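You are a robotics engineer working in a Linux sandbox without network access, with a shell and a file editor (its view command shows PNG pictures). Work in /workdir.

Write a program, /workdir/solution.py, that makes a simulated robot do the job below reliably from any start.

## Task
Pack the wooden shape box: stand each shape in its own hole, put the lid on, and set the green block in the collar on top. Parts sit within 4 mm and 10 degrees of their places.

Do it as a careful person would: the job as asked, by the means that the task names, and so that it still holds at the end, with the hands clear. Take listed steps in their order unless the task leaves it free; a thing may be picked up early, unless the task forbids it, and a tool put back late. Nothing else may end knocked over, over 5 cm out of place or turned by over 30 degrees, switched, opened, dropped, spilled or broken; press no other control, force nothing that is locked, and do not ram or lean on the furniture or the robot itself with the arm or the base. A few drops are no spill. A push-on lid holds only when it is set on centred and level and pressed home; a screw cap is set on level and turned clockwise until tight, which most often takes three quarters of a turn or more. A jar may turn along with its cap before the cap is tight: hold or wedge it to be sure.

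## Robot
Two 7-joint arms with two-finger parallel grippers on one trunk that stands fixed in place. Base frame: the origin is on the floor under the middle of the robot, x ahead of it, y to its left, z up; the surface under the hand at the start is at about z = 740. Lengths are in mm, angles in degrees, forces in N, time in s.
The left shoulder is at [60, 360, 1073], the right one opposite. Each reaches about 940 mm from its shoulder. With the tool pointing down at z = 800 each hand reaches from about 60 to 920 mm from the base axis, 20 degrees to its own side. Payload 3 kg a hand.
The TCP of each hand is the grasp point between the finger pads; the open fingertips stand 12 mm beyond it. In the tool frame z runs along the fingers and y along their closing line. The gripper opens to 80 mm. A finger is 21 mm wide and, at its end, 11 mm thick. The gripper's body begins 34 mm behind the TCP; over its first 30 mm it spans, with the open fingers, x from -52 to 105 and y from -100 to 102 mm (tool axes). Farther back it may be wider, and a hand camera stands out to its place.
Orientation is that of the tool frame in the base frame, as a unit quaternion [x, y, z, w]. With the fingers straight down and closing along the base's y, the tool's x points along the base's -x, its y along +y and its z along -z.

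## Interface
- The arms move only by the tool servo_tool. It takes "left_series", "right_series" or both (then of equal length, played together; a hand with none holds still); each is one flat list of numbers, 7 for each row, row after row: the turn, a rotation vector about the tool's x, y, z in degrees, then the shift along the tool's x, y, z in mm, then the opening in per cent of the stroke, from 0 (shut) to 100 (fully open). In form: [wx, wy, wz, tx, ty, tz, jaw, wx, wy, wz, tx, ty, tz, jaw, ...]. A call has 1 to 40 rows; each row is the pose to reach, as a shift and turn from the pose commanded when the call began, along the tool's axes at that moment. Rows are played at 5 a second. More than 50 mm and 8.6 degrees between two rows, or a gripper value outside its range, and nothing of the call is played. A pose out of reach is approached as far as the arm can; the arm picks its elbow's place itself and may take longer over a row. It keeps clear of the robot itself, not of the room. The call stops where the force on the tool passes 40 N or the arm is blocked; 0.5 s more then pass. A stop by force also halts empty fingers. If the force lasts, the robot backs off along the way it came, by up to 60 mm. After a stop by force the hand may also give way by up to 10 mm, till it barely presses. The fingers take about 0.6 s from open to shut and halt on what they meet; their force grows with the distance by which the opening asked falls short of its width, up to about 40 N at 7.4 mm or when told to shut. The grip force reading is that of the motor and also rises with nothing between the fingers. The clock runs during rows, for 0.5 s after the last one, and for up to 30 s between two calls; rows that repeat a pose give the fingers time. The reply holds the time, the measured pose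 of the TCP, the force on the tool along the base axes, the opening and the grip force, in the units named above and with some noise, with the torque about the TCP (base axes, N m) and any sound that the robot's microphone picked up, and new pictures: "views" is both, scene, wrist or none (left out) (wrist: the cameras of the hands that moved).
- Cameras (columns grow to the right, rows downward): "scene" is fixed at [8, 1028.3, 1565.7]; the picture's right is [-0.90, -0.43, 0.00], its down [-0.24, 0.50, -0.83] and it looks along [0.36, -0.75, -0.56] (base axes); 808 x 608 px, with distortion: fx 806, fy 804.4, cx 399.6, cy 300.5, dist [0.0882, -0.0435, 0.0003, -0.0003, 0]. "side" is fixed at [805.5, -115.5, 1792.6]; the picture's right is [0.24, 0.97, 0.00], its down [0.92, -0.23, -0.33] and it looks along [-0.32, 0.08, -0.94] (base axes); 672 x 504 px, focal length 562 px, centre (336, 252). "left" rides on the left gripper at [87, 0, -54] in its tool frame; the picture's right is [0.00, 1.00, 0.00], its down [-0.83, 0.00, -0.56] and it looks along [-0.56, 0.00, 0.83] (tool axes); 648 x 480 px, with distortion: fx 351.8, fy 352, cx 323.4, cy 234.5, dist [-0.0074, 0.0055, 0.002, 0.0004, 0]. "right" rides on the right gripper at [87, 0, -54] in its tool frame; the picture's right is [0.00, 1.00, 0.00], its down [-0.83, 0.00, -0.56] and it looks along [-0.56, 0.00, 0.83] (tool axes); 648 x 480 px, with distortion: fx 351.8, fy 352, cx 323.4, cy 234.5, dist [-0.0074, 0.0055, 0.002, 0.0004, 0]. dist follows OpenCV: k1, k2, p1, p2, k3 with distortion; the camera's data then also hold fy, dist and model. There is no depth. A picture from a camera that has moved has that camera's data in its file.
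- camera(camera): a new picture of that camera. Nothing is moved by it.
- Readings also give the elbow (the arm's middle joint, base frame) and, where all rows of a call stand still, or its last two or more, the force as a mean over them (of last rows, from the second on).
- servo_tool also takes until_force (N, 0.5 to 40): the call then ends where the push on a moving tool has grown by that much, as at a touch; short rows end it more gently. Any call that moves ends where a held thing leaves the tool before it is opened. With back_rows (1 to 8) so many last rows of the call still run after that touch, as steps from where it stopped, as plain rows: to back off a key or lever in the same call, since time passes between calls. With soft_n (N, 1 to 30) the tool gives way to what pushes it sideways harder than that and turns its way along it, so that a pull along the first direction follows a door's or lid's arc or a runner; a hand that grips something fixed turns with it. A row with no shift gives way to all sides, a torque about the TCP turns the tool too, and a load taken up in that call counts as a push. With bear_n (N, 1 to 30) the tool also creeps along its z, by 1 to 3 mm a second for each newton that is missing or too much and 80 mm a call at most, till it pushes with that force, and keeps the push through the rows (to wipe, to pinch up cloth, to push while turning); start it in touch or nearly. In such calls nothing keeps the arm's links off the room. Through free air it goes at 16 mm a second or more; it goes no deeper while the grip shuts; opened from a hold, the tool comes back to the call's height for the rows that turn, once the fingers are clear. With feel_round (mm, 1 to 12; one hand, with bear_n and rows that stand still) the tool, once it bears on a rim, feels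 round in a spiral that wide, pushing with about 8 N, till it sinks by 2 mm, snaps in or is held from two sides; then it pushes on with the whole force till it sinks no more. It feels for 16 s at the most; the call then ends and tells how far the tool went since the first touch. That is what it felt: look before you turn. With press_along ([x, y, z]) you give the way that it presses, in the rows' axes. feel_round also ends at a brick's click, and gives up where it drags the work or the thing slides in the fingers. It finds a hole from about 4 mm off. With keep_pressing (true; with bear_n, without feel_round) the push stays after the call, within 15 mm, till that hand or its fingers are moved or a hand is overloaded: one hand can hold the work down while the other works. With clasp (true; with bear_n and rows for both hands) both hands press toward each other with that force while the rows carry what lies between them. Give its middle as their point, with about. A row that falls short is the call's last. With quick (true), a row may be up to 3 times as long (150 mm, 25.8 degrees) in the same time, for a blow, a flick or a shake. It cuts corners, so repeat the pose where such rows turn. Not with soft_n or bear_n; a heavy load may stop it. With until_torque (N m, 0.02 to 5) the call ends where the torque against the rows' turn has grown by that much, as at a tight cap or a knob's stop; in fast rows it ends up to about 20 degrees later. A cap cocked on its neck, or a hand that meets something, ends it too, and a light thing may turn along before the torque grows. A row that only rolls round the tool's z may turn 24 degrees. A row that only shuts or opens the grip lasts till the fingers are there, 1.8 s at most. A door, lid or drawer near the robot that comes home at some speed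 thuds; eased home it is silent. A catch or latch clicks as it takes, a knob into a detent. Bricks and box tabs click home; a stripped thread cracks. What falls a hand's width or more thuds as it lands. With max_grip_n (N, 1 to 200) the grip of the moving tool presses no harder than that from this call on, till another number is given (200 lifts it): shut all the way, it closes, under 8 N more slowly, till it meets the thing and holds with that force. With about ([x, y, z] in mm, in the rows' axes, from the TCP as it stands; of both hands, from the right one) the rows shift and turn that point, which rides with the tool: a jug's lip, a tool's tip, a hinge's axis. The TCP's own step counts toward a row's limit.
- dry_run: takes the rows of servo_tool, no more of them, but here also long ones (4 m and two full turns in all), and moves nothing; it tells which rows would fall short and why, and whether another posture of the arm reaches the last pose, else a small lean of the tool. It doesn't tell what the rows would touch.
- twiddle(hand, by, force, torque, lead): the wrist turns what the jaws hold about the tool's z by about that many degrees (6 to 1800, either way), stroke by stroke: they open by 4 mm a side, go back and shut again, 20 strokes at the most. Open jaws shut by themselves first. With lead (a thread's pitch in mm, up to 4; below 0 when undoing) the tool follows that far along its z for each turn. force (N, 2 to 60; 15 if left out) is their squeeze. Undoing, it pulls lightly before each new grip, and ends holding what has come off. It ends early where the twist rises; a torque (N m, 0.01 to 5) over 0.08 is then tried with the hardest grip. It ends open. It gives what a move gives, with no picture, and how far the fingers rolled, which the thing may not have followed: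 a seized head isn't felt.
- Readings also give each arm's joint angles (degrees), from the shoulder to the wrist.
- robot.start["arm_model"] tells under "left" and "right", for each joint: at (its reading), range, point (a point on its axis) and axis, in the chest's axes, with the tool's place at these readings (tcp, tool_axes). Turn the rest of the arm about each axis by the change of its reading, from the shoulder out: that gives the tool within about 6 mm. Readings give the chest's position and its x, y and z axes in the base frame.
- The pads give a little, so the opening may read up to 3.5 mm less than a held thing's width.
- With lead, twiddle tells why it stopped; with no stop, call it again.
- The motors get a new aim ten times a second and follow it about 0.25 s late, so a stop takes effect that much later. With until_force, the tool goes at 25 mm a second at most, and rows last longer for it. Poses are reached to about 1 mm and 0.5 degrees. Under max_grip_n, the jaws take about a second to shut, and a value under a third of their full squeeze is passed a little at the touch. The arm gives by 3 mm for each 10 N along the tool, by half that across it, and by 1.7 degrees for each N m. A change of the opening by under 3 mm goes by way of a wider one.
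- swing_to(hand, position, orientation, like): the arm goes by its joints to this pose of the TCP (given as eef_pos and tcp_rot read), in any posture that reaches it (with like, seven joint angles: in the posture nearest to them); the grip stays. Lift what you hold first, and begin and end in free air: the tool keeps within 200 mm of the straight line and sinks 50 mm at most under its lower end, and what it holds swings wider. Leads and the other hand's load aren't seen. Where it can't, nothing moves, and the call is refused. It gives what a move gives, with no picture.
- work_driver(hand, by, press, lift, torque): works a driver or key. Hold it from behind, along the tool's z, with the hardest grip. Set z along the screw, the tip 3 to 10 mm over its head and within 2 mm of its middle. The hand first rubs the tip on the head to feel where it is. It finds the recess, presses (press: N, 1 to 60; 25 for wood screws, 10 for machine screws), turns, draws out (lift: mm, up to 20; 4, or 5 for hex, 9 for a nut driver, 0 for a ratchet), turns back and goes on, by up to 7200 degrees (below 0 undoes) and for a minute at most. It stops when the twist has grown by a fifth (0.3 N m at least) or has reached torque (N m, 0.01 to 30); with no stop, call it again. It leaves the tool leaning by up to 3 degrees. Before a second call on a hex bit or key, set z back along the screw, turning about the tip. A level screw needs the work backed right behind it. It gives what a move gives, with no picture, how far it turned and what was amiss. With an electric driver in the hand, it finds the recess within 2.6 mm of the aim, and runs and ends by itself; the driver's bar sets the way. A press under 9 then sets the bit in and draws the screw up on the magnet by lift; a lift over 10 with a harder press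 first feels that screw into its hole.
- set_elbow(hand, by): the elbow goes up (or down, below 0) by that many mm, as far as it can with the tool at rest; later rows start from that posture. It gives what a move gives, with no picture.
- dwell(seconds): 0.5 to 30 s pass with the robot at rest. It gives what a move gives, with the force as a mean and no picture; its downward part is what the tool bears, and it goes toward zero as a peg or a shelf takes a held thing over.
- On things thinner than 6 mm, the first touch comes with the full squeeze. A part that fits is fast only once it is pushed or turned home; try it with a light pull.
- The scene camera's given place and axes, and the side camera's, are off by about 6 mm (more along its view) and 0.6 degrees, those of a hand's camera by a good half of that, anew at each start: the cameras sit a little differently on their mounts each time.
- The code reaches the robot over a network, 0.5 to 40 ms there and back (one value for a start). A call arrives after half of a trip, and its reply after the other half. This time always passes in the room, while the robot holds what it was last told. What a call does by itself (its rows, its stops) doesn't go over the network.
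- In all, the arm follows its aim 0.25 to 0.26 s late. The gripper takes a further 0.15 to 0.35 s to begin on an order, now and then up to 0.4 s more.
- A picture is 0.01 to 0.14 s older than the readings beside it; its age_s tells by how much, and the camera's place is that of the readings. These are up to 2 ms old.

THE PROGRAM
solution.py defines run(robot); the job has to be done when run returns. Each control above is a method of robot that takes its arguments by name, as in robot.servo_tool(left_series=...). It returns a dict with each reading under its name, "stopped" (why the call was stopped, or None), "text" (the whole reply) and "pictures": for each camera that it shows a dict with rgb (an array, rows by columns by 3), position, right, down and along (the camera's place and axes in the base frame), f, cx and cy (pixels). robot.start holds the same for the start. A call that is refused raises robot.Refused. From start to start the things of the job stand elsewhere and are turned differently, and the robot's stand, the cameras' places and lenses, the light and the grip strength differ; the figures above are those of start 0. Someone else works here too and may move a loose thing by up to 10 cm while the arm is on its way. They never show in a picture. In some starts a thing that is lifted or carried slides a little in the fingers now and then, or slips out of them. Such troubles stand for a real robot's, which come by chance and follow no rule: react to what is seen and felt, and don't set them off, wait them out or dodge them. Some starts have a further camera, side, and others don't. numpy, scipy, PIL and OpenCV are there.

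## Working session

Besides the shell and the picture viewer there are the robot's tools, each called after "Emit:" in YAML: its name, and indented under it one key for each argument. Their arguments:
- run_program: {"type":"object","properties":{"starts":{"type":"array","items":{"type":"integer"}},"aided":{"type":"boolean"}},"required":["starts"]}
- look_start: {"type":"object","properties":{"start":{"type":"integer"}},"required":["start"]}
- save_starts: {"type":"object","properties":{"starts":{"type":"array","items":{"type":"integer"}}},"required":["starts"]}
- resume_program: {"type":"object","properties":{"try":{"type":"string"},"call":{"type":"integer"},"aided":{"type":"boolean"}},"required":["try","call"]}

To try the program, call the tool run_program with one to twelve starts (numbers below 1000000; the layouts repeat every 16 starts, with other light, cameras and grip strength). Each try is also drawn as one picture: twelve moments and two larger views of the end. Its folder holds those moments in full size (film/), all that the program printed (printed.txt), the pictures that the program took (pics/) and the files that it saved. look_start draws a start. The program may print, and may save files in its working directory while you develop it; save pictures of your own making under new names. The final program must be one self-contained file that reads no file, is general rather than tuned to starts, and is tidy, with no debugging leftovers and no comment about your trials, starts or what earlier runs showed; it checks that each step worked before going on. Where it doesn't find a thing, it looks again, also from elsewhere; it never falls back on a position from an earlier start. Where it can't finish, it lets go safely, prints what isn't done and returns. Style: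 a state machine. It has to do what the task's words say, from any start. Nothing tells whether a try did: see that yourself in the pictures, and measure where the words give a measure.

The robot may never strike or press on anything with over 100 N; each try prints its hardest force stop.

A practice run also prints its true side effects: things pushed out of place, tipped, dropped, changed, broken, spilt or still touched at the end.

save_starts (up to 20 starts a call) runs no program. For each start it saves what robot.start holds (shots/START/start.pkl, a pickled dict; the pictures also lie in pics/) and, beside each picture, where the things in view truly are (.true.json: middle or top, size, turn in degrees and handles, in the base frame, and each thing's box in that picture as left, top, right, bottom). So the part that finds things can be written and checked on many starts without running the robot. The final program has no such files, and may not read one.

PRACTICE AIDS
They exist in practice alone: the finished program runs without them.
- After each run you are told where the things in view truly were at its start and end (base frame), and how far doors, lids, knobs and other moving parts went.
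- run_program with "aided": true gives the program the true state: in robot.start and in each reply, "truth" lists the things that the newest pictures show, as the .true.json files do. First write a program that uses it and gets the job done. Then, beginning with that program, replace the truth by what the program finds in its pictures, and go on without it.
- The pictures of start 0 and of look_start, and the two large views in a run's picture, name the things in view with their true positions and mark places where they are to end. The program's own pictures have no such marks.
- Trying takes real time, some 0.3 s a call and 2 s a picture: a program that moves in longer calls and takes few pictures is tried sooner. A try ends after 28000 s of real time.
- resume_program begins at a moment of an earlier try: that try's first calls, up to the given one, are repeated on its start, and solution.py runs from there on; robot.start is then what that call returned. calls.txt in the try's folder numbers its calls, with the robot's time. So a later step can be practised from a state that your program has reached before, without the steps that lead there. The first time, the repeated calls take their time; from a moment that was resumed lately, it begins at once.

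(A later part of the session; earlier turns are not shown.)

```bash
cd /workdir && cat src/c_seeing.py
```

```text
# ---------------------------------------------------------------------------- seeing

# hue, its tolerance, least and most saturation, least and most brightness (the table's is 1)
COLOURS = {
    "red": (3, 8, 0.55, 1.1, 0.2, 9), "orange": (19, 6, 0.7, 1.1, 0.3, 9), "yellow": (42, 8, 0.75, 1.1, 0.4, 9),
    "pink": (346, 10, 0.35, 0.8, 0.4, 9), "purple": (266, 20, 0.3, 1.1, 0.15, 9),
    "blue": (217, 16, 0.4, 1.1, 0.2, 9), "green": (153, 20, 0.35, 1.1, 0.12, 9),
    "lime": (64, 10, 0.6, 1.1, 0.6, 9), "wood": (32, 10, 0.3, 0.7, 1.1, 9),
    "white": (0, 999, -1, 0.3, 1.15, 9), "black": (0, 999, -1, 0.45, -1, 0.48),
    "table": (0, 999, -1, 0.2, 0.5, 1.5), "glare": (0, 999, -1, 0.45, 1.25, 9),
}


def ramp(values, width):
    return np.clip(values / width + 0.5, 0, 1)


class Eye:
    """A hand camera: where it sits on the tool and how it renders the table's grey."""

    def __init__(self, tool, picture):
        self.given = inverse(tool) @ self.given_pose(picture)
        self.mount = self.given
        self.grey = np.full(3, 85, np.float32)

    @staticmethod
    def given_pose(picture):
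        axes = np.column_stack([picture["right"], picture["down"], picture["along"]])
        return frame(Rotation.from_matrix(axes).as_matrix(), picture["position"])

    def balance(self, views):
        self.grey, _ = table_colour(np.vstack([view.samples() for view in views]), self.grey)
        for view in views:
            view.prepare()


def table_colour(pixels, guess):
    """The most common colour near a guess, and the share of the pixels that have it."""
    mix = np.array([[1, 0, 0.1], [-1, -1, 0.1], [0, 1, 0.1]])
    shades, middle = np.log(pixels + 1) @ mix, np.log(guess + 1) @ mix
    for width in (0.28, 0.2, 0.14, 0.1):
        near = np.linalg.norm(shades - middle, axis=1) < width
        if not near.any():
            return guess, 0.0
        middle = np.median(shades[near], axis=0)
    return np.median(pixels[near], axis=0).astype(np.float32), near.mean()


class View:
    """A picture of a hand camera, with the tool's pose and opening when it was taken.

    What is worked out from a picture is large, so only the latest few results are kept.
    """

    def __init__(self, eye, picture, place, opening):
        self.eye = eye
        self.raw = np.array(picture["rgb"], np.uint8)
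        self.size = np.array(self.raw.shape[1::-1])
        self.focal = np.array([picture["f"], picture.get("fy", picture["f"])], float)
        self.centre = np.array([picture["cx"], picture["cy"]], float)
        self.distortion = np.array(picture.get("dist", np.zeros(5)), float)
        self.tool = frame((Eye.given_pose(picture) @ inverse(eye.given))[:3, :3], place)
        self.opening = opening
        self.prepare()

    def samples(self):
        return cv2.blur(self.raw, (3, 3))[:2 * self.size[1] // 3:5, ::5].reshape(-1, 3).astype(np.float32)

    def prepare(self):
        """Work out what depends on the eye's calibration: the fingers' cover and the table's colour."""
        self.clear = np.pad(np.ones(self.size[::-1] - 12, bool), 6)
        for points in fingers(self.opening):
            self.cover(points[points[:, 2] > -30])
        grey, share = table_colour(self.samples(), self.eye.grey)
        self.grey = grey if share > 0.25 else self.eye.grey
        for kept in (View.hsv, View.likeness, View.gradient, View.slopes):
            kept.cache_clear()

    def cover(self, points):
        """Leave out of account what lies behind a convex body that rides with the tool."""
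        covered = np.zeros(self.clear.shape, np.uint8)
        cv2.fillConvexPoly(covered, cv2.convexHull(self.project(apply(self.tool, points)).astype(np.int32)), 1)
        self.clear &= cv2.dilate(covered, np.ones((11, 11), np.uint8)) == 0

    @property
    def camera(self):
        return self.tool @ self.eye.mount

    def pixels(self, local):
        """Pixels of points given in the camera's frame."""
        depth = np.maximum(local[..., 2], 1.0)
        x, y = np.clip(local[..., 0] / depth, -1.5, 1.5), np.clip(local[..., 1] / depth, -1.5, 1.5)
        k1, k2, p1, p2, k3 = self.distortion.tolist()
        r2 = x * x + y * y
        gain = 1 + r2 * (k1 + r2 * (k2 + r2 * k3)) + 2 * (p1 * y + p2 * x)
        (fx, fy), (cx, cy) = self.focal.tolist(), self.centre.tolist()
        return np.stack([(x * gain + p2 * r2) * fx + cx, (y * gain + p1 * r2) * fy + cy], axis=-1)

    def project(self, points):
        return self.pixels(apply(inverse(self.camera), points))

    def ray(self, pixel):
        return unit(self.camera[:3, :3] @ np.append((pixel - self.centre) / self.focal, 1.0))

    def on_level(self, pixel, height):
        """The point at this height that a pixel shows."""
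        eye, ray = self.camera[:3, 3], self.ray(pixel)
        return eye + ray * (height - eye[2]) / min(ray[2], -1e-3)

    def index(self, pixels):
        """The numbers of the nearest pixels, counted row after row."""
        columns, rows = (np.clip(pixels[..., k] + 0.5, 0, int(self.size[k]) - 1).astype(int) for k in (0, 1))
        return rows * self.size[0] + columns

    def read(self, image, pixels):
        return np.take(image.reshape(-1, *image.shape[2:]), self.index(pixels), axis=0)

    def shows(self, points, others=()):
        """Which points are in the picture, hidden neither by the fingers nor by other things."""
        seen = self.read(self.clear, self.project(points))
        for other in others:
            if seen.any():
                seen &= ~other.hides(points, self.camera[:3, 3], 0.5)
        return seen

    @lru_cache(5)
    def light(self):
        """The picture in proportion to the light, slightly smoothed."""
        return cv2.GaussianBlur(self.raw.astype(np.float32) ** 2, (0, 0), 0.6)

    @lru_cache(5)
    def hsv(self):
        balanced = cv2.GaussianBlur(np.sqrt(self.light()), (0, 0), 0.8) / self.grey + 0.02
        return cv2.split(cv2.cvtColor(balanced, cv2.COLOR_RGB2HSV))

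    @lru_cache(12)
    def likeness(self, colour):
        """How much each pixel has this colour, from 0 to 1."""
        hue, saturation, value = self.hsv()
        middle, tolerance, pale, strong, dark, light = COLOURS[colour]
        return (ramp(tolerance - 180 + np.abs(np.abs(hue - middle) - 180), 6)
                * ramp(np.minimum(saturation - pale, strong - saturation), 0.16)
                * ramp(np.minimum(value / max(dark, 1e-3) - 1, 1 - value / light), 0.5))

    @lru_cache(5)
    def gradient(self):
        """Per pixel and colour channel, the relative change to the right and the one downward."""
        levels = np.log(np.sqrt(self.light()) / self.grey + 0.3)
        return [cv2.Sobel(levels, -1, *way, scale=1 / 8) for way in ((1, 0), (0, 1))]

    @lru_cache(6)
    def slopes(self, thing, blur):
        """Per pixel, how well an edge of this thing fits: two channels by tone, two by direction alone."""
        gx, gy = self.gradient()
        if isinstance(thing, Block):
            tx, ty = (cv2.Sobel(self.likeness(thing.colour), -1, *way, scale=0.6 / 8) for way in ((1, 0), (0, 1)))
            xx, xy, yy = ((a * b) @ np.ones(3, np.float32) for a, b in ((gx, gx), (gx, gy), (gy, gy)))
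            toned, directed = 0.5 / np.sqrt(tx * tx + ty * ty + 0.003), 0.5 / (xx + yy + 0.003)
            maps = [tx * toned, ty * toned, (xx - yy) * directed, 2 * xy * directed]
        else:
            tx, ty = gx[..., 0], gy[..., 0]
            toned = 1 / np.sqrt(tx * tx + ty * ty + 0.002)
            maps = [tx * toned, ty * toned, 0 * tx, 0 * tx]
        gain = self.clear * np.float32(np.hypot(1, blur / 1.8))
        return cv2.merge([cv2.GaussianBlur(each * self.clear, (0, 0), blur) * gain for each in maps])

    def contour(self, thing, pose):
        """The thing's contour in its own frame, and its directions in the camera's."""
        relative = inverse(self.camera) @ pose
        points, directions = thing.contour(inverse(relative)[:3, 3])
        return points, directions @ relative[:3, :3].T

    def blobs(self, colour, most):
        """Pixels at the middles of block-sized patches of a colour, the clearest first."""
        tone = cv2.resize(self.likeness(colour) * self.clear, None, fx=0.25, fy=0.25, interpolation=cv2.INTER_AREA)
        size = 2.2 * self.focal[0] / max(self.camera[2, 3] - TABLE - 20, 80)
        response = cv2.GaussianBlur(tone, (0, 0), size) - cv2.GaussianBlur(tone, (0, 0), 2.5 * size)
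        rows, columns = np.nonzero((response == cv2.dilate(response, np.ones((9, 9)))) & (response > 0.1))
        order = np.argsort(-response[rows, columns])[:most]
        return np.column_stack([columns, rows])[order] * 4 + 1.5


def rate(thing, views, poses, shifts, step, others=(), most=70):
    """How well the views show the thing, for every pose (rows) with every level shift (columns)."""
    totals, counts = np.zeros((2, len(poses), len(shifts)))
    for view in views:
        back = inverse(view.camera)
        moves = (shifts @ back[:3, :2].T).astype(np.float32)[:, None]
        blur = max(1, round(0.5 * step * view.focal[0] / max(view.camera[2, 3] - poses[0][2, 3], 60)))
        for pose, total, count in zip(poses, totals, counts):
            own, directions = view.contour(thing, pose)
            keep = np.unique(np.linspace(0, len(own) - 1, most).astype(int))
            if others:
                keep = keep[view.shows(apply(pose, own[keep]), others)]
            local = apply(back @ pose, own[keep]).astype(np.float32) + moves
            (x, y, z), (dx, dy, dz) = np.moveaxis(local, -1, 0), directions[keep].astype(np.float32).T
            nx, ny = y * dz - z * dy, z * dx - x * dz
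            length = np.sqrt(nx * nx + ny * ny + 1e-9)
            nx, ny = nx / length, ny / length
            index = view.index(view.pixels(local))
            found = np.take(view.slopes(thing, blur).reshape(-1, 4), index, axis=0)
            total += (found[..., 2] * (nx * nx - ny * ny) + found[..., 3] * 2 * nx * ny
                      - found[..., 0] * nx - found[..., 1] * ny).sum(axis=1)
            count += np.take(view.clear, index).sum(axis=1)
    return totals / (counts + 0.3 * most)


def scan(thing, views, poses, shifts, step, others=(), most=70):
    """Each pose with its best level shift and the score for that, the best first."""
    results = [(scores.max(), frame(place=(*shifts[scores.argmax()], 0)) @ pose)
               for pose, scores in zip(poses, rate(thing, views, poses, shifts, step, others, most))]
    return sorted(results, key=lambda result: -result[0])


@dataclass
class Edges:
    """Where a view shows the edges that belong to points of a thing."""
    view: View
    points: np.ndarray
    pixels: np.ndarray
    normals: np.ndarray
    crisp: np.ndarray       # whether each is a sharp edge that runs the right way
    expected: int           # points of the contour that are in sight
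    whole: int              # points of the contour

    def gaps(self, pose):
        return ((self.pixels - self.view.project(apply(pose, self.points))) * self.normals).sum(axis=1)


def find_edges(view, thing, pose, reach, others=()):
    """Look for the thing's edges up to so many pixels across its expected contour."""
    own, directions = view.contour(thing, pose)
    seen = view.shows(apply(pose, own), others)
    if isinstance(thing, Board):
        seen &= ~thing.hides(apply(pose, own), view.camera[:3, 3], -0.8, pose)
    if not seen.any():
        return Edges(view, np.zeros((0, 3)), np.zeros((0, 2)), np.zeros((0, 2)), np.zeros(0, bool), 0, len(own))
    local = apply(inverse(view.camera) @ pose, own[seen])
    pixels, normals = view.pixels(local), unit(np.cross(local, directions[seen])[:, :2])
    steps = np.arange(-reach - 3, reach + 3.1, 0.5)
    lines = (pixels[:, None] + normals[:, None] * steps[:, None]).astype(np.float32)
    profile = cv2.remap(view.light(), lines, None, cv2.INTER_CUBIC, borderMode=cv2.BORDER_REPLICATE)
    profile /= view.grey.mean() ** 2
    slope = gaussian_filter1d(profile, 1.2, axis=1, order=1)
    level = np.sqrt(np.abs(gaussian_filter1d(profile.max(axis=2), 2.5, axis=1)) + 0.02)
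    if isinstance(thing, Board):
        strength, trust = -slope[..., 0], 1.0
    else:
        tone = cv2.remap(view.likeness(thing.colour), lines, None, cv2.INTER_LINEAR)
        strength = np.linalg.norm(slope, axis=2)
        trust = 0.15 + np.maximum(np.roll(tone, 5, axis=1) - np.roll(tone, -5, axis=1), 0)
    before, after = np.roll(strength, 1, axis=1), np.roll(strength, -1, axis=1)
    peaks = (strength > before) & (strength >= after) & (strength > 0.025 * level) & (np.abs(steps) <= reach)
    merit = peaks * np.abs(strength / level) ** 0.7 * trust / (1 + (steps / reach) ** 2)
    rows = np.flatnonzero(merit.max(axis=1) > 0)
    index = (rows, merit[rows].argmax(axis=1))
    offset = steps[index[1]] + 0.25 * (before - after)[index] / (before - 2 * strength + after)[index]
    pixels, normals = pixels[rows] + normals[rows] * offset[:, None], normals[rows]
    flank = np.minimum(np.roll(strength, 6, axis=1), np.roll(strength, -6, axis=1))[index]
    gradient = np.stack([view.read(way, pixels) for way in view.gradient()], axis=-1)
    across = np.einsum("nck,nk->nc", gradient, normals)
    crisp = (flank < 0.45 * strength[index]) & ((across ** 2).sum(axis=1) > 0.85 * (gradient ** 2).sum(axis=(1, 2)))
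    return Edges(view, own[seen][rows], pixels, normals, crisp, len(local), len(own))


def adjust(edges, pose, expected, spread, noise, axes=np.eye(3), eye=None):
    """The pose that best explains the edges; with an eye, its mount is corrected as well.

    The spread tells how far the pose may be from the expected one, along and about the axes.
    """
    both = np.kron(np.eye(2), axes)
    size = 12 if eye else 6
    belief = np.diag(1 / np.append(spread, [4, 4, 4, 0.6, 0.6, 0.6])[:size] ** 2)
    belief[:6, :6] = both @ belief[:6, :6] @ both.T
    for _ in range(8 if eye else 4):
        off = np.append(expected[:3, 3] - pose[:3, 3], rotation_vector(expected[:3, :3] @ pose[:3, :3].T))
        if eye:
            back = inverse(eye.mount) @ eye.given
            off = np.concatenate([off, back[:3, 3], rotation_vector(back[:3, :3])])
        matrix, pull = belief.copy(), belief @ off
        for part in edges:
            camera, points, gaps = part.view.camera, apply(pose, part.points), part.gaps(pose)
            local = apply(inverse(camera), points)
            inward = -(part.normals * local[:, :2]).sum(axis=1) / local[:, 2]
            by_camera = np.column_stack([part.normals, inward]) * part.view.focal[0] / local[:, 2:]
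            by_base = by_camera @ camera[:3, :3].T
            rows = np.hstack([by_base, np.radians(np.cross(points - pose[:3, 3], by_base)),
                              -by_camera, -np.radians(np.cross(local, by_camera))])[:, :size]
            weighted = rows.T * np.where(part.crisp, 1, 0.2) / (1 + (gaps / noise) ** 2) / max(noise, 0.7) ** 2
            matrix += weighted @ rows
            pull += weighted @ gaps
        step = np.linalg.solve(matrix, pull)
        pose = nudged(pose, step[:6])
        if eye:
            eye.mount = eye.mount @ nudged(np.eye(4), step[6:])
    return pose


@dataclass
class Match:
    """A pose with the share of the visible contour that supports it."""
    pose: np.ndarray
    support: float
    points: int
    in_sight: float


# How far a pose may be off, along and about three axes.
RESTING = (15, 15, 0.03, 0.01, 0.01, 15)
STANDING = (15, 15, 1.0, 0.3, 0.3, 15)
HOLDER = (4, 4, 0.6, 0.15, 0.15, 0.6)
FREE = (15, 15, 15, 15, 15, 15)


def fit(thing, views, pose, spread, others=(), reaches=(6, 4, 2.5, 2), axes=np.eye(3), expected=None):
    """Refine a pose on the edges that the views show."""
    expected = pose if expected is None else expected
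    for reach in reaches:
        edges = [find_edges(view, thing, pose, reach, others) for view in views]
        pose = adjust(edges, pose, expected, spread, max(0.5, reach / 4), axes)
    points = sum(part.expected for part in edges)
    close = sum((part.crisp & (np.abs(part.gaps(pose)) < 1.3)).sum() for part in edges)
    return Match(pose, close / max(points, 1), points, max(part.expected / max(part.whole, 1) for part in edges))


def filling(block, views, pose, others=()):
    """How much more of the block's colour there is inside its silhouette than just outside.

    Glare counts too, as long as some of the colour itself shows.
    """
    inside, outside, glare = [], [], []
    for view in views:
        own, directions = view.contour(block, pose)
        seen = view.shows(apply(pose, own), others)
        local = apply(inverse(view.camera) @ pose, own[seen])
        outward = unit(np.cross(local, directions[seen]))
        within = np.vstack([view.pixels(local - depth * outward) for depth in (2, 6, 10, 14)])
        beyond = np.vstack([view.pixels(local + depth * outward) for depth in (3, 6)])
        inside.append(view.read(view.likeness(block.colour), within))
        outside.append(view.read(view.likeness(block.colour), beyond))
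        glare.append(view.read(view.likeness("glare"), within) * (1 - inside[-1]))
    if not sum(map(len, inside)):
        return 0.0
    inside, outside, glare = (np.concatenate(shares).mean() for shares in (inside, outside, glare))
    return inside - outside + (0 if block.colour == "white" else min(glare, 2 * inside))
```

```bash
cd /workdir && cat src/d_finding.py src/e_moving.py
```

```text
# ---------------------------------------------------------------------------- finding

def turned_by(pose, angles):
    return [frame(turn("z", angle) @ pose[:3, :3], pose[:3, 3]) for angle in angles]


def track(thing, views, pose, radius, others=(), spread=RESTING):
    """Find a thing again near a pose."""
    step = max(1.5, radius / 8)
    angles = np.degrees(step / thing.radius) * np.arange(-3, 4)
    _, pose = scan(thing, views, turned_by(pose, angles), disc(np.zeros(2), radius, step), step, others)[0]
    return fit(thing, views, pose, spread, others)


def find_board(board, views, attitudes, spots, floor, others=(), in_sight=0.6):
    """Search spots on a floor for a board, of which a view should show so much."""
    anchor = spots.mean(axis=0)
    votes = np.zeros(len(spots))
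    for view in views:
        points = apply(frame(attitudes[0]), board.probes) + at_height(spots, floor)[:, None]
        votes += view.read(view.likeness(board.colour) * view.clear, view.project(points)).mean(axis=1)
    spots, nothing = spots[votes > 0.25], Match(np.eye(4), 0.0, 0, 0.0)
    if not len(spots):
        return nothing
    poses = [board.resting(axes, anchor, floor) for axes in attitudes]
    scores = rate(board, views, poses, spots - anchor, 8, most=56)
    matches = []
    while len(matches) < 14 and not any(match.support > 0.8 for match in matches) and scores.max() > 0:
        attitude, index = np.unravel_index(scores.argmax(), scores.shape)
        start = board.resting(attitudes[attitude], spots[index], floor)
        match = track(board, views, start, 10, others, (15, 15, 4, 0.7, 0.7, 15))
        match.support *= min(1, match.in_sight / in_sight)
        matches.append(match)
        scores[:, np.linalg.norm(spots - spots[index], axis=1) < (18 if match.in_sight > in_sight else 100)] = 0
    return max(matches, key=lambda match: match.support * match.points ** 0.3, default=nothing)


def calibrate(eye, views, box):
    """Correct the camera's mount on views of the box; give the box as that hand sees it."""
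    pose = box.pose
    for radius in (14, 4):
        edges = []
        for view in views:
            starts = [start for lift in (-radius, 0, radius) for start in turned_by(raised(pose, lift / 2), (-2, 0, 2))]
            _, start = scan(box, [view], starts, disc(np.zeros(2), radius, 2), 2)[0]
            match = fit(box, [view], start, (15, 15, 8, 1, 1, 5))
            if match.support > 0.6:
                edges.append(find_edges(view, box, match.pose, 2))
        for noise in (4, 0.6):
            pose = adjust(edges, pose, box.pose, (20, 20, 6, 0.7, 0.7, 5), noise, eye=eye)
        for view in views:
            view.prepare()
    return fit(box, views, pose, STANDING, reaches=(2,))


def best_views(views, spot, others, most):
    """The nearest views that show a spot."""
    probes = spot + np.vstack([np.eye(3), -np.eye(3)]) * 14
    good = [view for view in views if view.shows(probes, others).sum() >= 4]
    return sorted(good, key=lambda view: np.linalg.norm(view.camera[:3, 3] - spot))[:most]


def quality(thing, views, match, others=(), in_sight=0.6, credit=0.0):
    """From 0 to 1, how surely a match is the thing.

    The lid is told from the box by its collar. Of a block, so much of the contour should be in sight;
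    with credit, its colour matters less.
    """
    if isinstance(thing, Board):
        collar = fit(COLLAR, views, match.pose, (1, 1, 1, 0.1, 0.1, 1), others, (2, 2))
        return match.support * min(1, match.points / 30) * min(1, collar.support / 0.35)
    fill = filling(thing, views, match.pose, others)
    return match.support * min(1, credit + max(0, fill) / 0.45) * min(1, match.in_sight / in_sight)


def is_open(spot, others):
    """Whether a spot is within the arms' range and not inside one of these things."""
    return (120 < spot[0] < 980 and abs(spot[1]) < 900
            and all(other.distance(spot[None])[0] > other.berth for other in others))


def prominent(block, views, spots, apart=12):
    """Distinct spots, in the order of how much more of the block's colour shows at them than round them."""
    probes = np.vstack([6 * np.eye(3), -6 * np.eye(3), at_height(polygon(12, 44), 0)]) + np.reshape(spots, (-1, 1, 3))
    shown = sum(view.read(view.likeness(block.colour) * view.clear, view.project(probes)) for view in views)
    distinct = []
    for index in np.argsort(1.5 * shown[:, 6:].mean(axis=1) - shown[:, :6].mean(axis=1)):
        if all(np.linalg.norm(spots[index] - known) > apart for known in distinct):
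            distinct.append(spots[index])
    return distinct


def block_spots(block, views, floor, others):
    """Places where patches of the block's colour could stand on a floor."""
    spots = []
    for view in views:
        for pixel in view.blobs(block.colour, 14):
            spot = view.on_level(pixel, floor + 21)
            if is_open(spot, others) and view.shows(spot[None], others)[0]:
                spots.append(spot)
    return prominent(block, views, spots)[:24]


def find_block(block, views, spots, attitudes, floor, others):
    """The best match of a block resting in one of these attitudes near one of the spots."""
    tries = []
    for spot in spots:
        near = best_views(views, spot, others, 3)
        if near:
            poses = [block.resting(axes, spot, floor) for axes in attitudes]
            tries.append((*scan(block, near, poses, disc(np.zeros(2), 15, 2.5), 2.5, others, 40)[0], near))
    best = (0.0, None)
    for _, pose, near in sorted(tries, key=lambda entry: -entry[0])[:3]:
        match = track(block, near, pose, 3, others)
        score = quality(block, near, match, others)
        if score > best[0]:
            best = (score, match.pose)
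    return best


def crossings(block, views, floor, others):
    """Places where the sight lines to patches of the block's colour meet."""
    lines = [(view.camera[:3, 3], view.ray(pixel)) for view in views for pixel in view.blobs(block.colour, 10)]
    spots = []
    for (a, u), (b, v) in itertools.combinations(lines, 2):
        if np.linalg.norm(a - b) > 40 and u @ v < 0.985:
            s, t = np.linalg.lstsq(np.column_stack([u, -v]), b - a, rcond=None)[0]
            spot = (a + s * u + b + t * v) / 2
            if np.linalg.norm(a + s * u - spot) < 7 and floor < spot[2] < floor + 125 and is_open(spot, others):
                spots.append(spot)
    return prominent(block, views, spots)


def find_slanting(lid, views, spot, floor):
    """The best match of the lid near a spot, at any height and slant: first its collar, then the rest."""
    poses = [frame(axes, (*spot[:2], floor + height)) for axes in COLLAR.upright(15) for height in range(0, 81, 8)]
    collars, best = [], None
    for _, pose in scan(COLLAR, views, poses, disc(np.zeros(2), 170, 3), 3, most=32):
        collar = apply(pose, COLLAR_TOP * UP)
        if len(collars) < 3 and all(np.linalg.norm(collar - known) > 20 for known in collars):
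            collars.append(collar)
    slants = [turn("z", bearing) @ turn("y", slant) @ turn("z", -bearing) for slant in range(0, 31, 5)
              for bearing in np.linspace(0, 360, 1 + slant, endpoint=False)]
    for collar in collars:
        poses = [frame(slant @ axes, collar - COLLAR_TOP * slant[:, 2]) for slant in slants for axes in lid.upright(4)]
        for _, pose in scan(lid, views, poses, np.zeros((1, 2)), 8, most=60)[:5]:
            match = fit(lid, views, pose, FREE, reaches=(12, 8, 6, 4, 2.5, 2))
            if best is None or match.support > best.support:
                best = match
        if best.support > 0.7:
            break
    return best


def any_attitude(block):
    """Attitudes spread over all the ways in which a block can lie."""
    slants = np.arange(0, 91 if block.flip is not None else 181, 22.5)
    spins = np.arange(0, 360 / block.symmetry, 15)
    return [turn("z", bearing) @ turn("y", slant) @ turn("z", spin) for slant in slants
            for bearing in np.linspace(0, 360, 1 + round(17 * np.sin(np.radians(slant))), endpoint=False)
            for spin in spins]


def could_lie(block, pose, floor, others):
    """Whether a block at this pose would rest on something without being inside it."""
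    hull = apply(pose, block.hull)
    lowest = hull[:, 2].min() - floor
    return (lowest > -4 and is_open(pose[:3, 3], others)
            and (lowest < 20 or any(other.distance(hull).min() < 6 for other in others)))


def settled(block, pose, floor):
    """The nearest pose in which a block lies on one of its faces on the table, the open box or the closed one."""
    outline = at_height(cv2.convexHull(block.prisms[0].outline.astype(np.float32))[:, 0], 0)
    faces = np.vstack([UP, -UP, unit(np.cross(np.roll(outline, -1, axis=0) - outline, UP))]) @ pose[:3, :3].T
    axes = swing(faces[faces[:, 2].argmin()], -UP) @ pose[:3, :3]
    return min((block.resting(axes, pose[:, 3], floor + level) for level in (0, BOX_TOP, BOX_LEDGE + LID_TOP)),
               key=lambda flat: abs(flat[2, 3] - pose[2, 3]))


def find_tumbled(block, views, floor, others):
    """The best match of a block in any attitude and at any height, from several close views."""
    best = (0.0, None)
    for spot in crossings(block, views, floor, others)[:4]:
        near = [view for view in best_views(views, spot, (), 3) if np.linalg.norm(view.camera[:3, 3] - spot) < 330]
        if len(near) < 2 or best[0] > 0.75:
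            continue
        poses = [frame(axes, spot) for axes in any_attitude(block)]
        for _, pose in scan(block, near, poses, disc(np.zeros(2), 6, 3), 6, most=36)[:12]:
            free = fit(block, near, pose, FREE, others, reaches=(10, 8, 6, 4, 2.5, 2))
            flat = fit(block, near, settled(block, free.pose, floor), STANDING, others)
            for match, bonus in ((free, 0), (flat, 0.06)):
                score = quality(block, near, match, others, 0.45) + bonus
                if score > best[0] and could_lie(block, match.pose, floor, others):
                    best = (score, match.pose)
    return best


def find_hold(thing, view, hold, untouched):
    """How surely a thing is seen in the fingers, and its pose in the tool's frame, which was thought to be hold.

    A block that has touched nothing may have slid, but is taken to have tipped only if that fits clearly better.
    """
    axes, start = view.tool[:3, :3], view.tool @ hold

    def attempt(pose, spread=(10, 3, 10, 3, 10, 6), reaches=(12, 8, 5, 3, 2)):
        match = fit(thing, [view], pose, spread, (), reaches, axes)
        return quality(thing, [view], match, (), 0.35, 0.7), match.pose

    score, pose = attempt(start)
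    if score < 0.7:
        spins = (-30, -15, 0, 15, 30) if isinstance(thing, Block) else (0,)
        poses = [view.tool @ nudged(hold @ frame(turn("z", spin)), np.array([0, 0, sink, 0, pitch, 0]))
                 for sink in range(-6, 16, 3) for pitch in range(-30, 31, 6) for spin in spins]
        ranked = scan(thing, [view], poses, np.outer(np.arange(-12, 13, 2), axes[:2, 0]), 2.5, most=50)
        score, pose = max([(score, pose)] + [attempt(found) for _, found in ranked[:4]], key=lambda entry: entry[0])
    if untouched and isinstance(thing, Block):
        change, sunk = inverse(start) @ pose, axes[:, 2] @ (pose - start)[:3, 3]
        slid = abs(sunk) > 2.2
        upright = frame(start[:3, :3] @ turn("z", heading(change[:, 0])), pose[:3, 3] - (not slid) * sunk * axes[:, 2])
        steady = attempt(upright, (3, 3, 2 if slid else 0.1, 0.2, 0.2, 2), (5, 4, 2.5, 2))
        if tilt(change) < 4.5 or tilt(change) < 12 and steady[0] > score - 0.15:
            score, pose = max(score, steady[0]), steady[1]
    return score, inverse(view.tool) @ pose
# ---------------------------------------------------------------------------- moving

STROKE = 80.0
DOWN = np.diag([-1.0, 1.0, -1.0])


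class Trouble(Exception):
    """A move could not be made as planned."""


def tool_axes(yaw, pitch=0.0, roll=0.0):
    """Tool axes; at zero the fingers point down with the camera toward the robot. Pitch lifts the camera."""
    return turn("z", yaw) @ turn("y", pitch) @ turn("x", roll) @ DOWN


def clearance(tool, opening, things, floor, load=None):
    """The least room, up to 30 mm, between the gripper with its load and these things or the floor."""
    points = apply(tool, np.vstack(fingers(opening) + [HAND_SKIN] + ([] if load is None else [load])))
    room = min(30.0, points[:, 2].min() - floor)
    for thing in things:
        near = points[np.linalg.norm(points - thing.pose[:3, 3], axis=1) < thing.radius + thing.berth + room]
        if len(near):
            room = min(room, thing.distance(near).min() - thing.berth)
    return room


class Arm:
    """One arm with its gripper and camera."""
    UPPER_ARM, FOREARM, FOREARM_DIP, WRIST_OFFSET, TOOL_LENGTH = 326.6, 392.8, 12.1, 88.0, 207.0

    def __init__(self, robot, side):
        self.robot, self.side = robot, side
        sign = 1 if side == "left" else -1
        chest = frame(np.array(robot.start["chest axes"], float).T, robot.start["chest position"])
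        self.shoulder = apply(chest, np.array([60.0, 360.0 * sign, 0.0]))
        self.twist_middle = -45.0 * sign
        self.rest = frame(tool_axes(0), (380, 480 * sign, 1030))
        self.opening = STROKE
        self.take_readings(robot.start)
        pictures = robot.start["pictures"]
        self.eye = Eye(self.pose, pictures[side] if side in pictures else robot.camera(camera=side)["pictures"][side])

    def take_readings(self, reply):
        self.pose = frame(Rotation.from_quat(reply[self.side + "_tcp_rot"]).as_matrix(), reply[self.side + "_eef_pos"])
        self.width = reply[self.side + "_grip_width"]

    def posture(self, tool):
        """For a tool pose: the wrist's distance from the shoulder, its bend, and the last joint's twist."""
        axis = tool[:3, 2]
        flange = tool[:3, 3] - self.TOOL_LENGTH * axis - self.shoulder
        outward = unit(flange * (1, 1, 0))
        inward = unit((outward @ axis) * axis - outward)
        wrist = flange + self.WRIST_OFFSET * inward
        stretch = np.linalg.norm(wrist)
        cosine = (stretch ** 2 + self.FOREARM ** 2 - self.UPPER_ARM ** 2) / (2 * stretch * self.FOREARM)
        slope = np.degrees(np.arcsin(wrist[2] / stretch) - np.arccos(min(cosine, 1))) - self.FOREARM_DIP
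        bend = slope - heading((outward @ axis, axis[2]))
        twist = heading((inward @ tool[:3, 0], inward @ tool[:3, 1]))
        return stretch, wrapped(bend), wrapped(twist, self.twist_middle)

    def strain(self, tool):
        """A cost that grows toward the limits of the arm, and is infinite beyond them."""
        stretch, bend, twist = self.posture(tool)
        twist = abs(twist - self.twist_middle)
        if not 255 < stretch < 711 or bend < -20 or twist > 146:
            return np.inf
        return (max(0, stretch - 685) ** 2 / 60 + max(0, 290 - stretch) / 4 + max(0, -bend)
                + max(0, twist - 105) ** 2 / 150)

    def coordinates(self, tool):
        """Place, yaw, pitch and roll, with the yaw counted so that the last joint can follow it."""
        yaw, pitch, roll = Rotation.from_matrix(tool[:3, :3] @ DOWN).as_euler("ZYX", degrees=True)
        middle = heading(tool[:3, 3] - self.shoulder) + self.posture(tool)[2]
        return np.array([*tool[:3, 3], wrapped(yaw, middle), pitch, roll])

    def path(self, corners, pace):
        """Poses at most pace apart on straight legs from here through the corners, easing off at each."""
        poses = []
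        stops = [self.coordinates(pose) for pose in [self.pose, *corners]]
        for a, b in zip(stops, stops[1:]):
            rows = max(np.linalg.norm(b[:3] - a[:3]) / pace, np.abs(b[3:] - a[3:]).sum() / 8.2)
            if rows > 0.02 or not poses:
                times = np.linspace(0, 1, int(np.ceil(1.35 * rows + 0.01)) + 1)[1:]
                shares = np.append(times - 0.35 * np.sin(2 * np.pi * times) / (2 * np.pi), 1.0)
                poses += [frame(tool_axes(*point[3:]), point[:3]) for point in a + np.outer(shares, b - a)]
        return poses

    def series(self, poses):
        back = inverse(self.pose)
        jaw = 100 * np.clip(self.opening / STROKE, 0, 1)
        rows = [(*rotation_vector(step[:3, :3]), *step[:3, 3], jaw) for step in (back @ pose for pose in poses)]
        return {self.side + "_series": [float(number) for row in rows for number in row]}

    def play(self, poses, picture=False, **guards):
        """One call of the servo; gives why it stopped, if it did, and the view."""
        try:
            reply = self.robot.servo_tool(**self.series(poses), views="wrist" if picture else "none", **guards)
        except self.robot.Refused as refusal:
            raise Trouble(str(refusal)) from refusal
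        self.take_readings(reply)
        shot = reply["pictures"].get(self.side) if picture else None
        return reply["stopped"], None if shot is None else View(self.eye, shot, self.pose[:3, 3], self.width)

    def follow(self, poses, picture=False, check=False):
        """Go through the poses in free air, in as many calls as it takes."""
        view = None
        while poses:
            count = 1
            while count < min(len(poses), 38) and difference(poses[count], self.pose)[1] < 165:
                count += 1
            part, poses = poses[:count], poses[count:]
            if check and "fall short" in self.robot.dry_run(**self.series(part))["text"]:
                raise Trouble("the way is out of reach")
            stopped, view = self.play(part + part[-1:], picture and not poses)
            distance, angle = difference(self.pose, part[-1])
            if stopped or distance > 9 or angle > 4:
                raise Trouble(stopped or "the pose was not reached")
        return view

    def go(self, goal, picture=False, pace=25):
        return self.follow(self.path([goal], pace), picture)

    def feel(self, corners, force):
        """Go slowly through the corners until something is touched; tell whether it was."""
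        stopped, _ = self.play(self.path(corners, 5)[:40], until_force=force)
        return stopped is not None

    def grip(self, opening):
        self.opening = opening
        self.play([self.pose] * 3)

    def viewpoint(self, target, twist, pitch, distance):
        """A pose within reach from which the camera looks at a target."""
        axes = tool_axes(heading(target - self.shoulder) + twist, pitch)
        place = target - axes @ (distance * self.eye.mount[:3, 2] + self.eye.mount[:3, 3])
        return self.within(frame(axes, place), 300, 690)

    def within(self, tool, nearest, farthest):
        """The pose, shifted level until the wrist is between these distances from the shoulder."""
        outward = unit((tool[:3, 3] - self.shoulder) * (1, 1, 0))
        for _ in range(80):
            stretch = self.posture(tool)[0]
            if nearest <= stretch <= farthest:
                break
            tool = frame(place=outward * (10 if stretch < nearest else -10)) @ tool
        return tool
```

```bash
cd /workdir && cat src/f_planning.py src/z_dev.py
```

```text
# ---------------------------------------------------------------------------- planning

LOOK_HEIGHT = 85.0      # of the hand over its place when it looks at a thing
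RELEASE = 7.0           # by so much the fingers open to let go
SLIGHT_TILT = 25.0      # up to this a thing counts as standing


@dataclass
class Grasp:
    arm: Arm
    tool: np.ndarray
    width: float
    opening: float
    cost: float


@dataclass
class Plan:
    thing: Thing
    grasp: Grasp
    goal: np.ndarray
    packs: bool         # the goal is the thing's seat, not a stop on the table
    cost: float


def right_way_up(thing, pose):
    """The same pose with the thing's top upward, if both its ends are alike."""
    return pose @ thing.flip if pose[2, 2] < 0 and thing.flip is not None else pose


def ways_to_hold(thing, pitches, askew):
    """Tool poses that hold the thing near an end, each with the width held and a cost.

    With askew, a standing block may also be held across its corners, and a lying one by its two ends.
    """
    axes, middle = thing.pose[:3, :3], thing.pose[:3, 3]
    part = thing.prisms[-1]
    if SLIGHT_TILT < tilt(thing.pose) < 180 - SLIGHT_TILT:
        across = unit(np.cross(UP, axes[:, 2]))
        options = [(across, UP, axes[:, 2] * along + UP * lift, lift / 2 + 3 * (abs(along) != 10))
                   for along in (10, -10, 17, -17, 0) for lift in (0, 4, 8, 13) if along * axes[2, 2] > -3]
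        if askew and abs(axes[2, 2]) < 0.35:
            options += [(np.cross(across, UP), UP, across * aside + UP * lift, 6 + lift / 2 + abs(aside) / 2)
                        for aside in (0, 7, -7) for lift in (0, 6, 12)]
    else:
        top = axes[:, 2] * np.sign(axes[2, 2])
        depth = 4.5 if isinstance(thing, Block) else 1.5
        angles = [(angle, 0.0) for angle in thing.grips]
        if askew and isinstance(thing, Block):
            angles += [(angle, 14.0) for angle in range(0, 180, 15)
                       if min(abs(wrapped(2 * (angle - grip))) for grip in thing.grips) > 20]
        options = [(axes @ turn("z", angle)[:, 0], top, top * (part.high - depth), cost) for angle, cost in angles]
    for closing, top, offset, cost in options:
        extent = np.vstack([at_height(part.outline, z) for z in (part.low, part.high)]) @ (closing @ axes)
        width = np.ptp(extent) + 0.7
        place = middle + offset + closing * (extent.max() + extent.min()) / 2
        for side, pitch in itertools.product((1, -1), pitches):
            upright = np.column_stack([np.cross(top, side * closing), side * closing, -top])
            yield frame(upright @ turn("y", pitch), place + top * abs(pitch) / 12 * abs(top @ axes[:, 2])), width, cost


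class Planner:
    """Chooses grasps, places and routes among the things whose poses are known."""
    PITCHES = (0, 10, -10, 20, -20, 28, -28, 36, -34)

    def __init__(self, arms, things, is_bare):
        self.arms, self.things, self.is_bare = arms, things, is_bare
        self.floor = TABLE
        self.failures = []      # arm and tool pose of what did not work

    def around(self, *left_out):
        return [thing for thing in self.things if thing.pose is not None and thing not in left_out]

    def reluctance(self, arm, tool):
        """The cost of a tool pose, apart from the room that it has."""
        cost = arm.strain(tool) + (180 - tilt(tool)) * 0.35
        if np.isfinite(cost):
            cost += 14 * sum(failed is arm and np.all(np.less(difference(pose, tool), (20, 15)))
                             for failed, pose in self.failures)
        return cost

    def grasps(self, thing, pitches, askew=True):
        """The grasps that are within reach and have room."""
        others, grasps = self.around(thing), []
        for tool, width, cost in ways_to_hold(thing, pitches, askew):
            if thing.distance(apply(tool, HAND_SKIN)).min() < 4:
                continue
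            for arm in self.arms:
                effort = self.reluctance(arm, tool)
                if not np.isfinite(effort + arm.strain(raised(tool, LOOK_HEIGHT))):
                    continue
                effort += cost + np.linalg.norm(arm.pose[:2, 3] - tool[:2, 3]) / 150
                effort += abs(arm.coordinates(tool)[3] - arm.coordinates(arm.pose)[3]) / 70
                for play, penalty in ((13, 0), (7, 6)):
                    room = clearance(tool, width + play, others, self.floor - 4)
                    if room > 1:
                        grasps.append(Grasp(arm, tool, width, width + play, effort + penalty + 2.5 * max(0, 7 - room)))
                    if room >= 7:
                        break
        return sorted(grasps, key=lambda grasp: grasp.cost)

    def placing(self, arm, thing, hold, width, goals, limit=np.inf):
        """The cheapest of the goals for a thing held like this, as its cost and pose."""
        best = (limit, None)
        tools = [(goal, goal @ inverse(hold)) for goal in goals]
        for effort, goal, tool in sorted(((self.reluctance(arm, tool), goal, tool) for goal, tool in tools),
                                         key=lambda entry: entry[0]):
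            if effort >= best[0]:
                break
            room = clearance(raised(tool, 3), width + RELEASE, self.around(thing), self.floor)
            cost = effort + 3 * max(0, 5 - room)
            if room > 0.5 and cost < best[0] and np.isfinite(arm.strain(raised(tool, LOOK_HEIGHT))):
                best = (cost, goal)
        return best

    def cheapest(self, thing, grasps, goals_for, packs):
        best = None
        for grasp in grasps:
            limit = np.inf if best is None else best.cost - grasp.cost
            if limit <= 0:
                break
            hold = inverse(grasp.tool) @ thing.pose
            cost, goal = self.placing(grasp.arm, thing, hold, grasp.width, goals_for(grasp), limit)
            if goal is not None:
                best = Plan(thing, grasp, goal, packs, grasp.cost + cost)
        return best

    def is_taken(self, thing, seat):
        """Whether a stray block lies on the way down to a seat."""
        points = np.vstack([apply(raised(seat, height), thing.hull) for height in (0, 15, 30, 45)])
        return any(isinstance(other, Block) and other.distance(points).min() < 2 for other in self.around(thing))

    def direct(self, thing, seat, askew=False):
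        """A plan that takes a standing thing straight to its seat."""
        if tilt(thing.pose) > SLIGHT_TILT or self.is_taken(thing, seat):
            return None
        return self.cheapest(thing, self.grasps(thing, self.PITCHES, askew), lambda grasp: thing.twins(seat), True)

    def free_spots(self, thing):
        """Bare places on the table with room for a thing, those first that both arms reach well."""
        spots = grid(np.arange(330, 700, 30), np.arange(-450, 560, 30))
        points = at_height(spots, self.floor + 15)
        room = np.min([other.distance(points) for other in self.around(thing)], axis=0) - thing.radius
        far = np.max([np.linalg.norm(spots - arm.shoulder[:2], axis=1) for arm in self.arms], axis=0)
        cost = np.maximum(far, 620) / 10 + np.maximum(75 - room, 0) + np.maximum(400 - spots[:, 0], 0) / 10
        chosen = []
        for index in np.argsort(cost):
            if (room[index] > 20 and all(np.linalg.norm(spots[index] - spot) > 70 for spot in chosen)
                    and self.is_bare(spots[index], thing.radius + 10)):
                chosen.append(spots[index])
                if len(chosen) == 5:
                    break
        return chosen

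    def on_table(self, thing, attitude, spot, yaws=range(0, 360, 30)):
        return [thing.resting(turn("z", yaw) @ attitude, spot, self.floor) for yaw in yaws]

    def relay(self, thing, seat):
        """A plan that stands a thing on the table so that it can go to its seat from there."""
        lying = tilt(thing.pose) > SLIGHT_TILT
        ends = [np.eye(3)] + ([thing.flip[:3, :3]] if lying and thing.flip is not None else [])
        best, start = None, thing.pose
        changes = [thing.resting(end, (0, 0), self.floor) @ inverse(start) for end in ends]
        pitches = (47, 44, 51) if tilt(start) > 80 else self.PITCHES + (44, -43, 52)
        grasps = [grasp for grasp in self.grasps(thing, pitches, askew=not lying)
                  if any(clearance(change @ grasp.tool, grasp.width, [], self.floor) > -1 for change in changes)]
        for spot in self.free_spots(thing)[:3] if grasps else ():
            for yaw, end in itertools.product(range(0, 360 // thing.symmetry, 30), ends):
                goals = self.on_table(thing, end, spot, yaw + np.arange(0, 360, 360 / thing.symmetry))
                plan = self.cheapest(thing, grasps[:40], lambda grasp: goals, False)
                if plan and (best is None or plan.cost + 3 < best.cost):
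                    thing.pose = right_way_up(thing, plan.goal)
                    onward = self.direct(thing, seat)
                    thing.pose = start
                    plan.cost += onward.cost + 15 if onward else np.inf
                    if onward and (best is None or plan.cost < best.cost):
                        best = plan
            if best:
                break
        return best

    def shift(self, thing):
        """A plan that takes a standing thing to a free place well away from where it is."""
        goals = [goal for spot in self.free_spots(thing) if np.linalg.norm(spot - thing.pose[:2, 3]) > 150
                 for goal in self.on_table(thing, np.eye(3), spot)]
        return self.cheapest(thing, self.grasps(thing, self.PITCHES)[:40], lambda grasp: goals, False)

    def is_in_the_way(self, other, thing, seat):
        """Whether there would be a plan for a thing without the other one."""
        pose, other.pose = other.pose, None
        plan = self.plan(thing, seat)
        other.pose = pose
        return plan is not None

    def rearrange(self, thing):
        """A plan that lays a tumbled thing in the open, where it can be stood up."""
        axis = thing.pose[:3, 2]
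        standing = abs(axis[2]) > np.cos(np.radians(SLIGHT_TILT))
        grasps = self.grasps(thing, (-28, -36, -40) if standing else self.PITCHES)
        spots = self.free_spots(thing)[:2]

        def goals_for(grasp):
            level = unit(np.cross(grasp.tool[:3, 1], UP)) if standing else unit(axis * (1, 1, 0))
            goals = []
            for target in (level, -level) if standing else (level,):
                laying = swing(axis, target) @ thing.pose[:3, :3]
                yaws = np.array([0, 45, -45, 180, 135, -135]) - heading(target)
                goals += [goal for spot in spots for goal in self.on_table(thing, laying, spot, yaws)
                          if goal[0, 2] < 0 or thing.flip is not None]
            return goals

        return self.cheapest(thing, grasps[:40], goals_for, False)

    def plan(self, thing, seat):
        """The next move of a thing toward its seat."""
        plans = [self.direct(thing, seat)]
        if not plans[0] or plans[0].cost > 22:
            plans = [self.direct(thing, seat, askew=True)]
        if not plans[0] or plans[0].cost > 45:
            plans.append(self.relay(thing, seat))
        plans = [plan for plan in plans if plan]
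        if not plans and tilt(thing.pose) > SLIGHT_TILT:
            return self.rearrange(thing)
        return min(plans, key=lambda plan: plan.cost, default=None)

    def route(self, arm, goal, carried=None, hold=None):
        """Corners of a free way to a pose: up, across, perhaps nearer the body, and down."""
        load = None if carried is None else apply(hold, carried.hull)
        opening = max(arm.opening, arm.width)
        for height, detour in itertools.product((125, 140, 160, 190, 240, 300), (False, True)):
            first, last = (raised(pose, max(0, self.floor + height - pose[2, 3])) for pose in (arm.pose, goal))
            corners = [first] + [arm.within(pose, 380, 540) for pose in (first, last) if detour] + [last]
            level = arm.path(corners, 25)[len(arm.path(corners[:1], 25)):]
            if all(250 < arm.posture(pose)[0] < 713
                   and clearance(pose, opening, self.around(carried), self.floor, load) > 11 for pose in level):
                return corners + [goal]
        raise Trouble("there is no free way")




# ---- development recorder
import pickle as _pickle, time as _time, traceback as _tb, os as _os
_run = run
_T = open(_os.environ.get('TRACE', 'trace.txt'), 'w')
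def note(*a):
    print(*[np.round(x, 2).tolist() if isinstance(x, (np.ndarray, float, np.floating)) else x for x in a], file=_T, flush=True)
def _slim(r): return {**r, 'pictures': {c: {a: b for a, b in p.items() if a != 'rgb'} for c, p in r.get('pictures', {}).items()}}
class _Rec:
    def __init__(s, robot):
        s.robot, s.start, s.Refused, s.log = robot, robot.start, robot.Refused, [('start', {}, _slim(robot.start))]
    def __getattr__(s, name):
        def call(**kw):
            try: r = getattr(s.robot, name)(**kw)
            except s.Refused as e:
                s.log.append((name, kw, str(e))); note('  REFUSED', name, str(e)[:200]); raise
            s.log.append((name, kw, _slim(r)))
            for x in r.get('truth') or []: _TRUTH[x['name']] = (len(s.log) - 1, x.get('centre'), x.get('yaw'), x.get('tilt'))
            if name == 'servo_tool':
                h = 'left' if 'left_series' in kw else 'right'
                note('  #%d' % (len(s.log) - 1), h[0], r['clock'], np.array(r[h + '_eef_pos']), 'w', r[h + '_grip_width'], 'F', np.array(r[h + '_contact_force']),
                     *[f'{k}={v}' for k, v in kw.items() if 'series' not in k and v != 'none'], (r['stopped'] or '')[:110])
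            elif name == 'dry_run' and 'fall short' in r['text']: note('  dry', r['text'][:300])
            return r
        return call
def _six(p): return np.r_[p[:3, 3], heading(p[:, 0]), tilt(p)]
def _wrap(owner, name, show):
    f = owner[name] if isinstance(owner, dict) else getattr(owner, name)
    def g(*a, **k):
        r = f(*a, **k); show(r, *a, **k); return r
    g.__name__ = name
    owner.__setitem__(name, g) if isinstance(owner, dict) else setattr(owner, name, g)
def _state(name):
    f = getattr(Job, name)
    def g(s):
        note(name.upper(), s.thing.name if s.thing else '', '%.0fs' % (_time.process_time()), '%dMB' % (__import__('resource').getrusage(0).ru_maxrss // 1024))
        try: r = f(s)
        except Trouble as e: note('TROUBLE', str(e)[:200]); raise
        if name in ('choose', 'look') and s.plan and r.__name__ in ('look', 'grasp'):
            p = s.plan; a = p.grasp.arm
            note('  plan', p.thing.name, a.side, 'packs' if p.packs else 'TABLE', p.cost, 'pick', a.coordinates(p.grasp.tool).round(), 'put', a.coordinates(p.goal @ inverse(p.thing.pose) @ p.grasp.tool).round(), 'w', p.grasp.width, p.grasp.opening)
        if name == 'map':
            for t in s.planner.things: note('  map', t.name, None if t.pose is None else _six(t.pose).round())
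        return r
    g.__name__ = name; setattr(Job, name, g)
for _n in 'survey calibrate map choose doubt look grasp carry seek_box put_aside insert set_down release recover search inspect confirm finish'.split(): _state(_n)
_Q = []
_wrap(globals(), 'quality', lambda r, t, v, m, *a, **k: _Q.append((t.name, r, m)))
def _lastq(): n, r, m = _Q[-1]; return 'q %.2f sup %.2f n %d' % (r, m.support, m.points), _six(m.pose)
_wrap(globals(), 'calibrate', lambda r, e, v, b: note('  cal', r.support, _six(r.pose), (inverse(e.given) @ e.mount)[:3, 3]))
_wrap(globals(), 'find_hold', lambda r, t, v, h, *a: note('  hold', r[0], 'moved', np.r_[(r[1] - h)[:3, 3], rotation_vector(r[1][:3, :3] @ h[:3, :3].T)].round(1)))
_wrap(globals(), 'find_tumbled', lambda r, t, v, *a: note('  tumbled', r[0], None if r[1] is None else _six(r[1])))
_wrap(Job, 'follow_thing', lambda r, s, v: note('  thing', r, *_lastq()))
_wrap(Job, 'follow_holder', lambda r, s, h, v: note('  holder', r, _six(h.pose)))
_wrap(Job, 'is_seated', lambda r, s, p, v: note('  seated', p.name, r, _lastq()[0], _six(inverse(s.seat(p)) @ _Q[-1][2].pose).round(1)))
_wrap(globals(), 'find_slanting', lambda r, *a: note('  slanting', r.support, r.in_sight, _six(r.pose)))
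_wrap(Job, 'locate', lambda r, s, t, v: note('  located', r, None if t.pose is None else _six(t.pose).round(), 'truth', _TRUTH.get({'lid': 'shape box lid', 'green block': 'top block'}.get(t.name, t.name + ' shape'))))
_TRUTH = {}
def _sabotage(robot):
    rng = np.random.default_rng(int(abs(sum(robot.start['pictures']['scene']['position']) * 1000)) + SEED)
    done = set(); carry, look = Job.carry, Job.look
    def shift(): 
        a = rng.uniform(0, 6.28); return np.array([np.cos(a), np.sin(a), 0, 0, 0, 0]) * rng.uniform(30, 100) + (0, 0, 0, 0, 0, rng.uniform(-25, 25))
    def bad_carry(s):
        t = s.thing
        if s.plan.packs and ('box', t) not in done and rng.random() < P_BOX:
            h = s.lid if s.lid in s.packed else s.box; d = shift(); note('SABOTAGE box', d); s.place_holder(h, nudged(h.pose, d))
        done.add(('box', t))
        if s.plan.packs and t not in done and rng.random() < P_DROP.get(t.name, P_DROP['any']):
            done.add(t); arm = s.arm
            _, goal = s.planner.placing(arm, t, s.hold, arm.width, t.twins(s.seat(t)))
            if goal is not None:
                poses = arm.path(s.planner.route(arm, raised(goal, 58) @ inverse(s.hold), t, s.hold), 34)
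                k = int(rng.uniform(0.3, 0.95) * len(poses)) + 1
                note('SABOTAGE drop', t.name, k, len(poses))
                arm.follow(poses[:k]); arm.grip(arm.width + 8); arm.grip(0)
                raise Trouble('dropped')
        done.add(t)
        return carry(s)
    def bad_look(s):
        t = s.thing
        if ('look', t) not in done and rng.random() < P_MOVE:
            d = shift(); old = t.pose; s.place(t, nudged(old, d)); plan = s.next_move(t)
            if plan: s.plan = plan; note('SABOTAGE moved', t.name, d)
            else: s.place(t, old)
        done.add(('look', t))
        return look(s)
    bad_carry.__name__, bad_look.__name__ = 'carry', 'look'
    Job.carry, Job.look = bad_carry, bad_look
SEED, P_BOX, P_MOVE, P_DROP = 1, 0.08, 0.08, {'any': 0.6, 'lid': 0.7, 'green block': 0.9}
def run(robot):
    rec = _Rec(robot)
    if 'truth' in robot.start: _sabotage(robot)
    try: _run(rec)
    except Exception: note(_tb.format_exc()); raise
    finally:
        if getattr(type(robot), 'replayed', None) is not True:
            with open('rec.pkl', 'wb') as f: _pickle.dump(rec.log, f)
```

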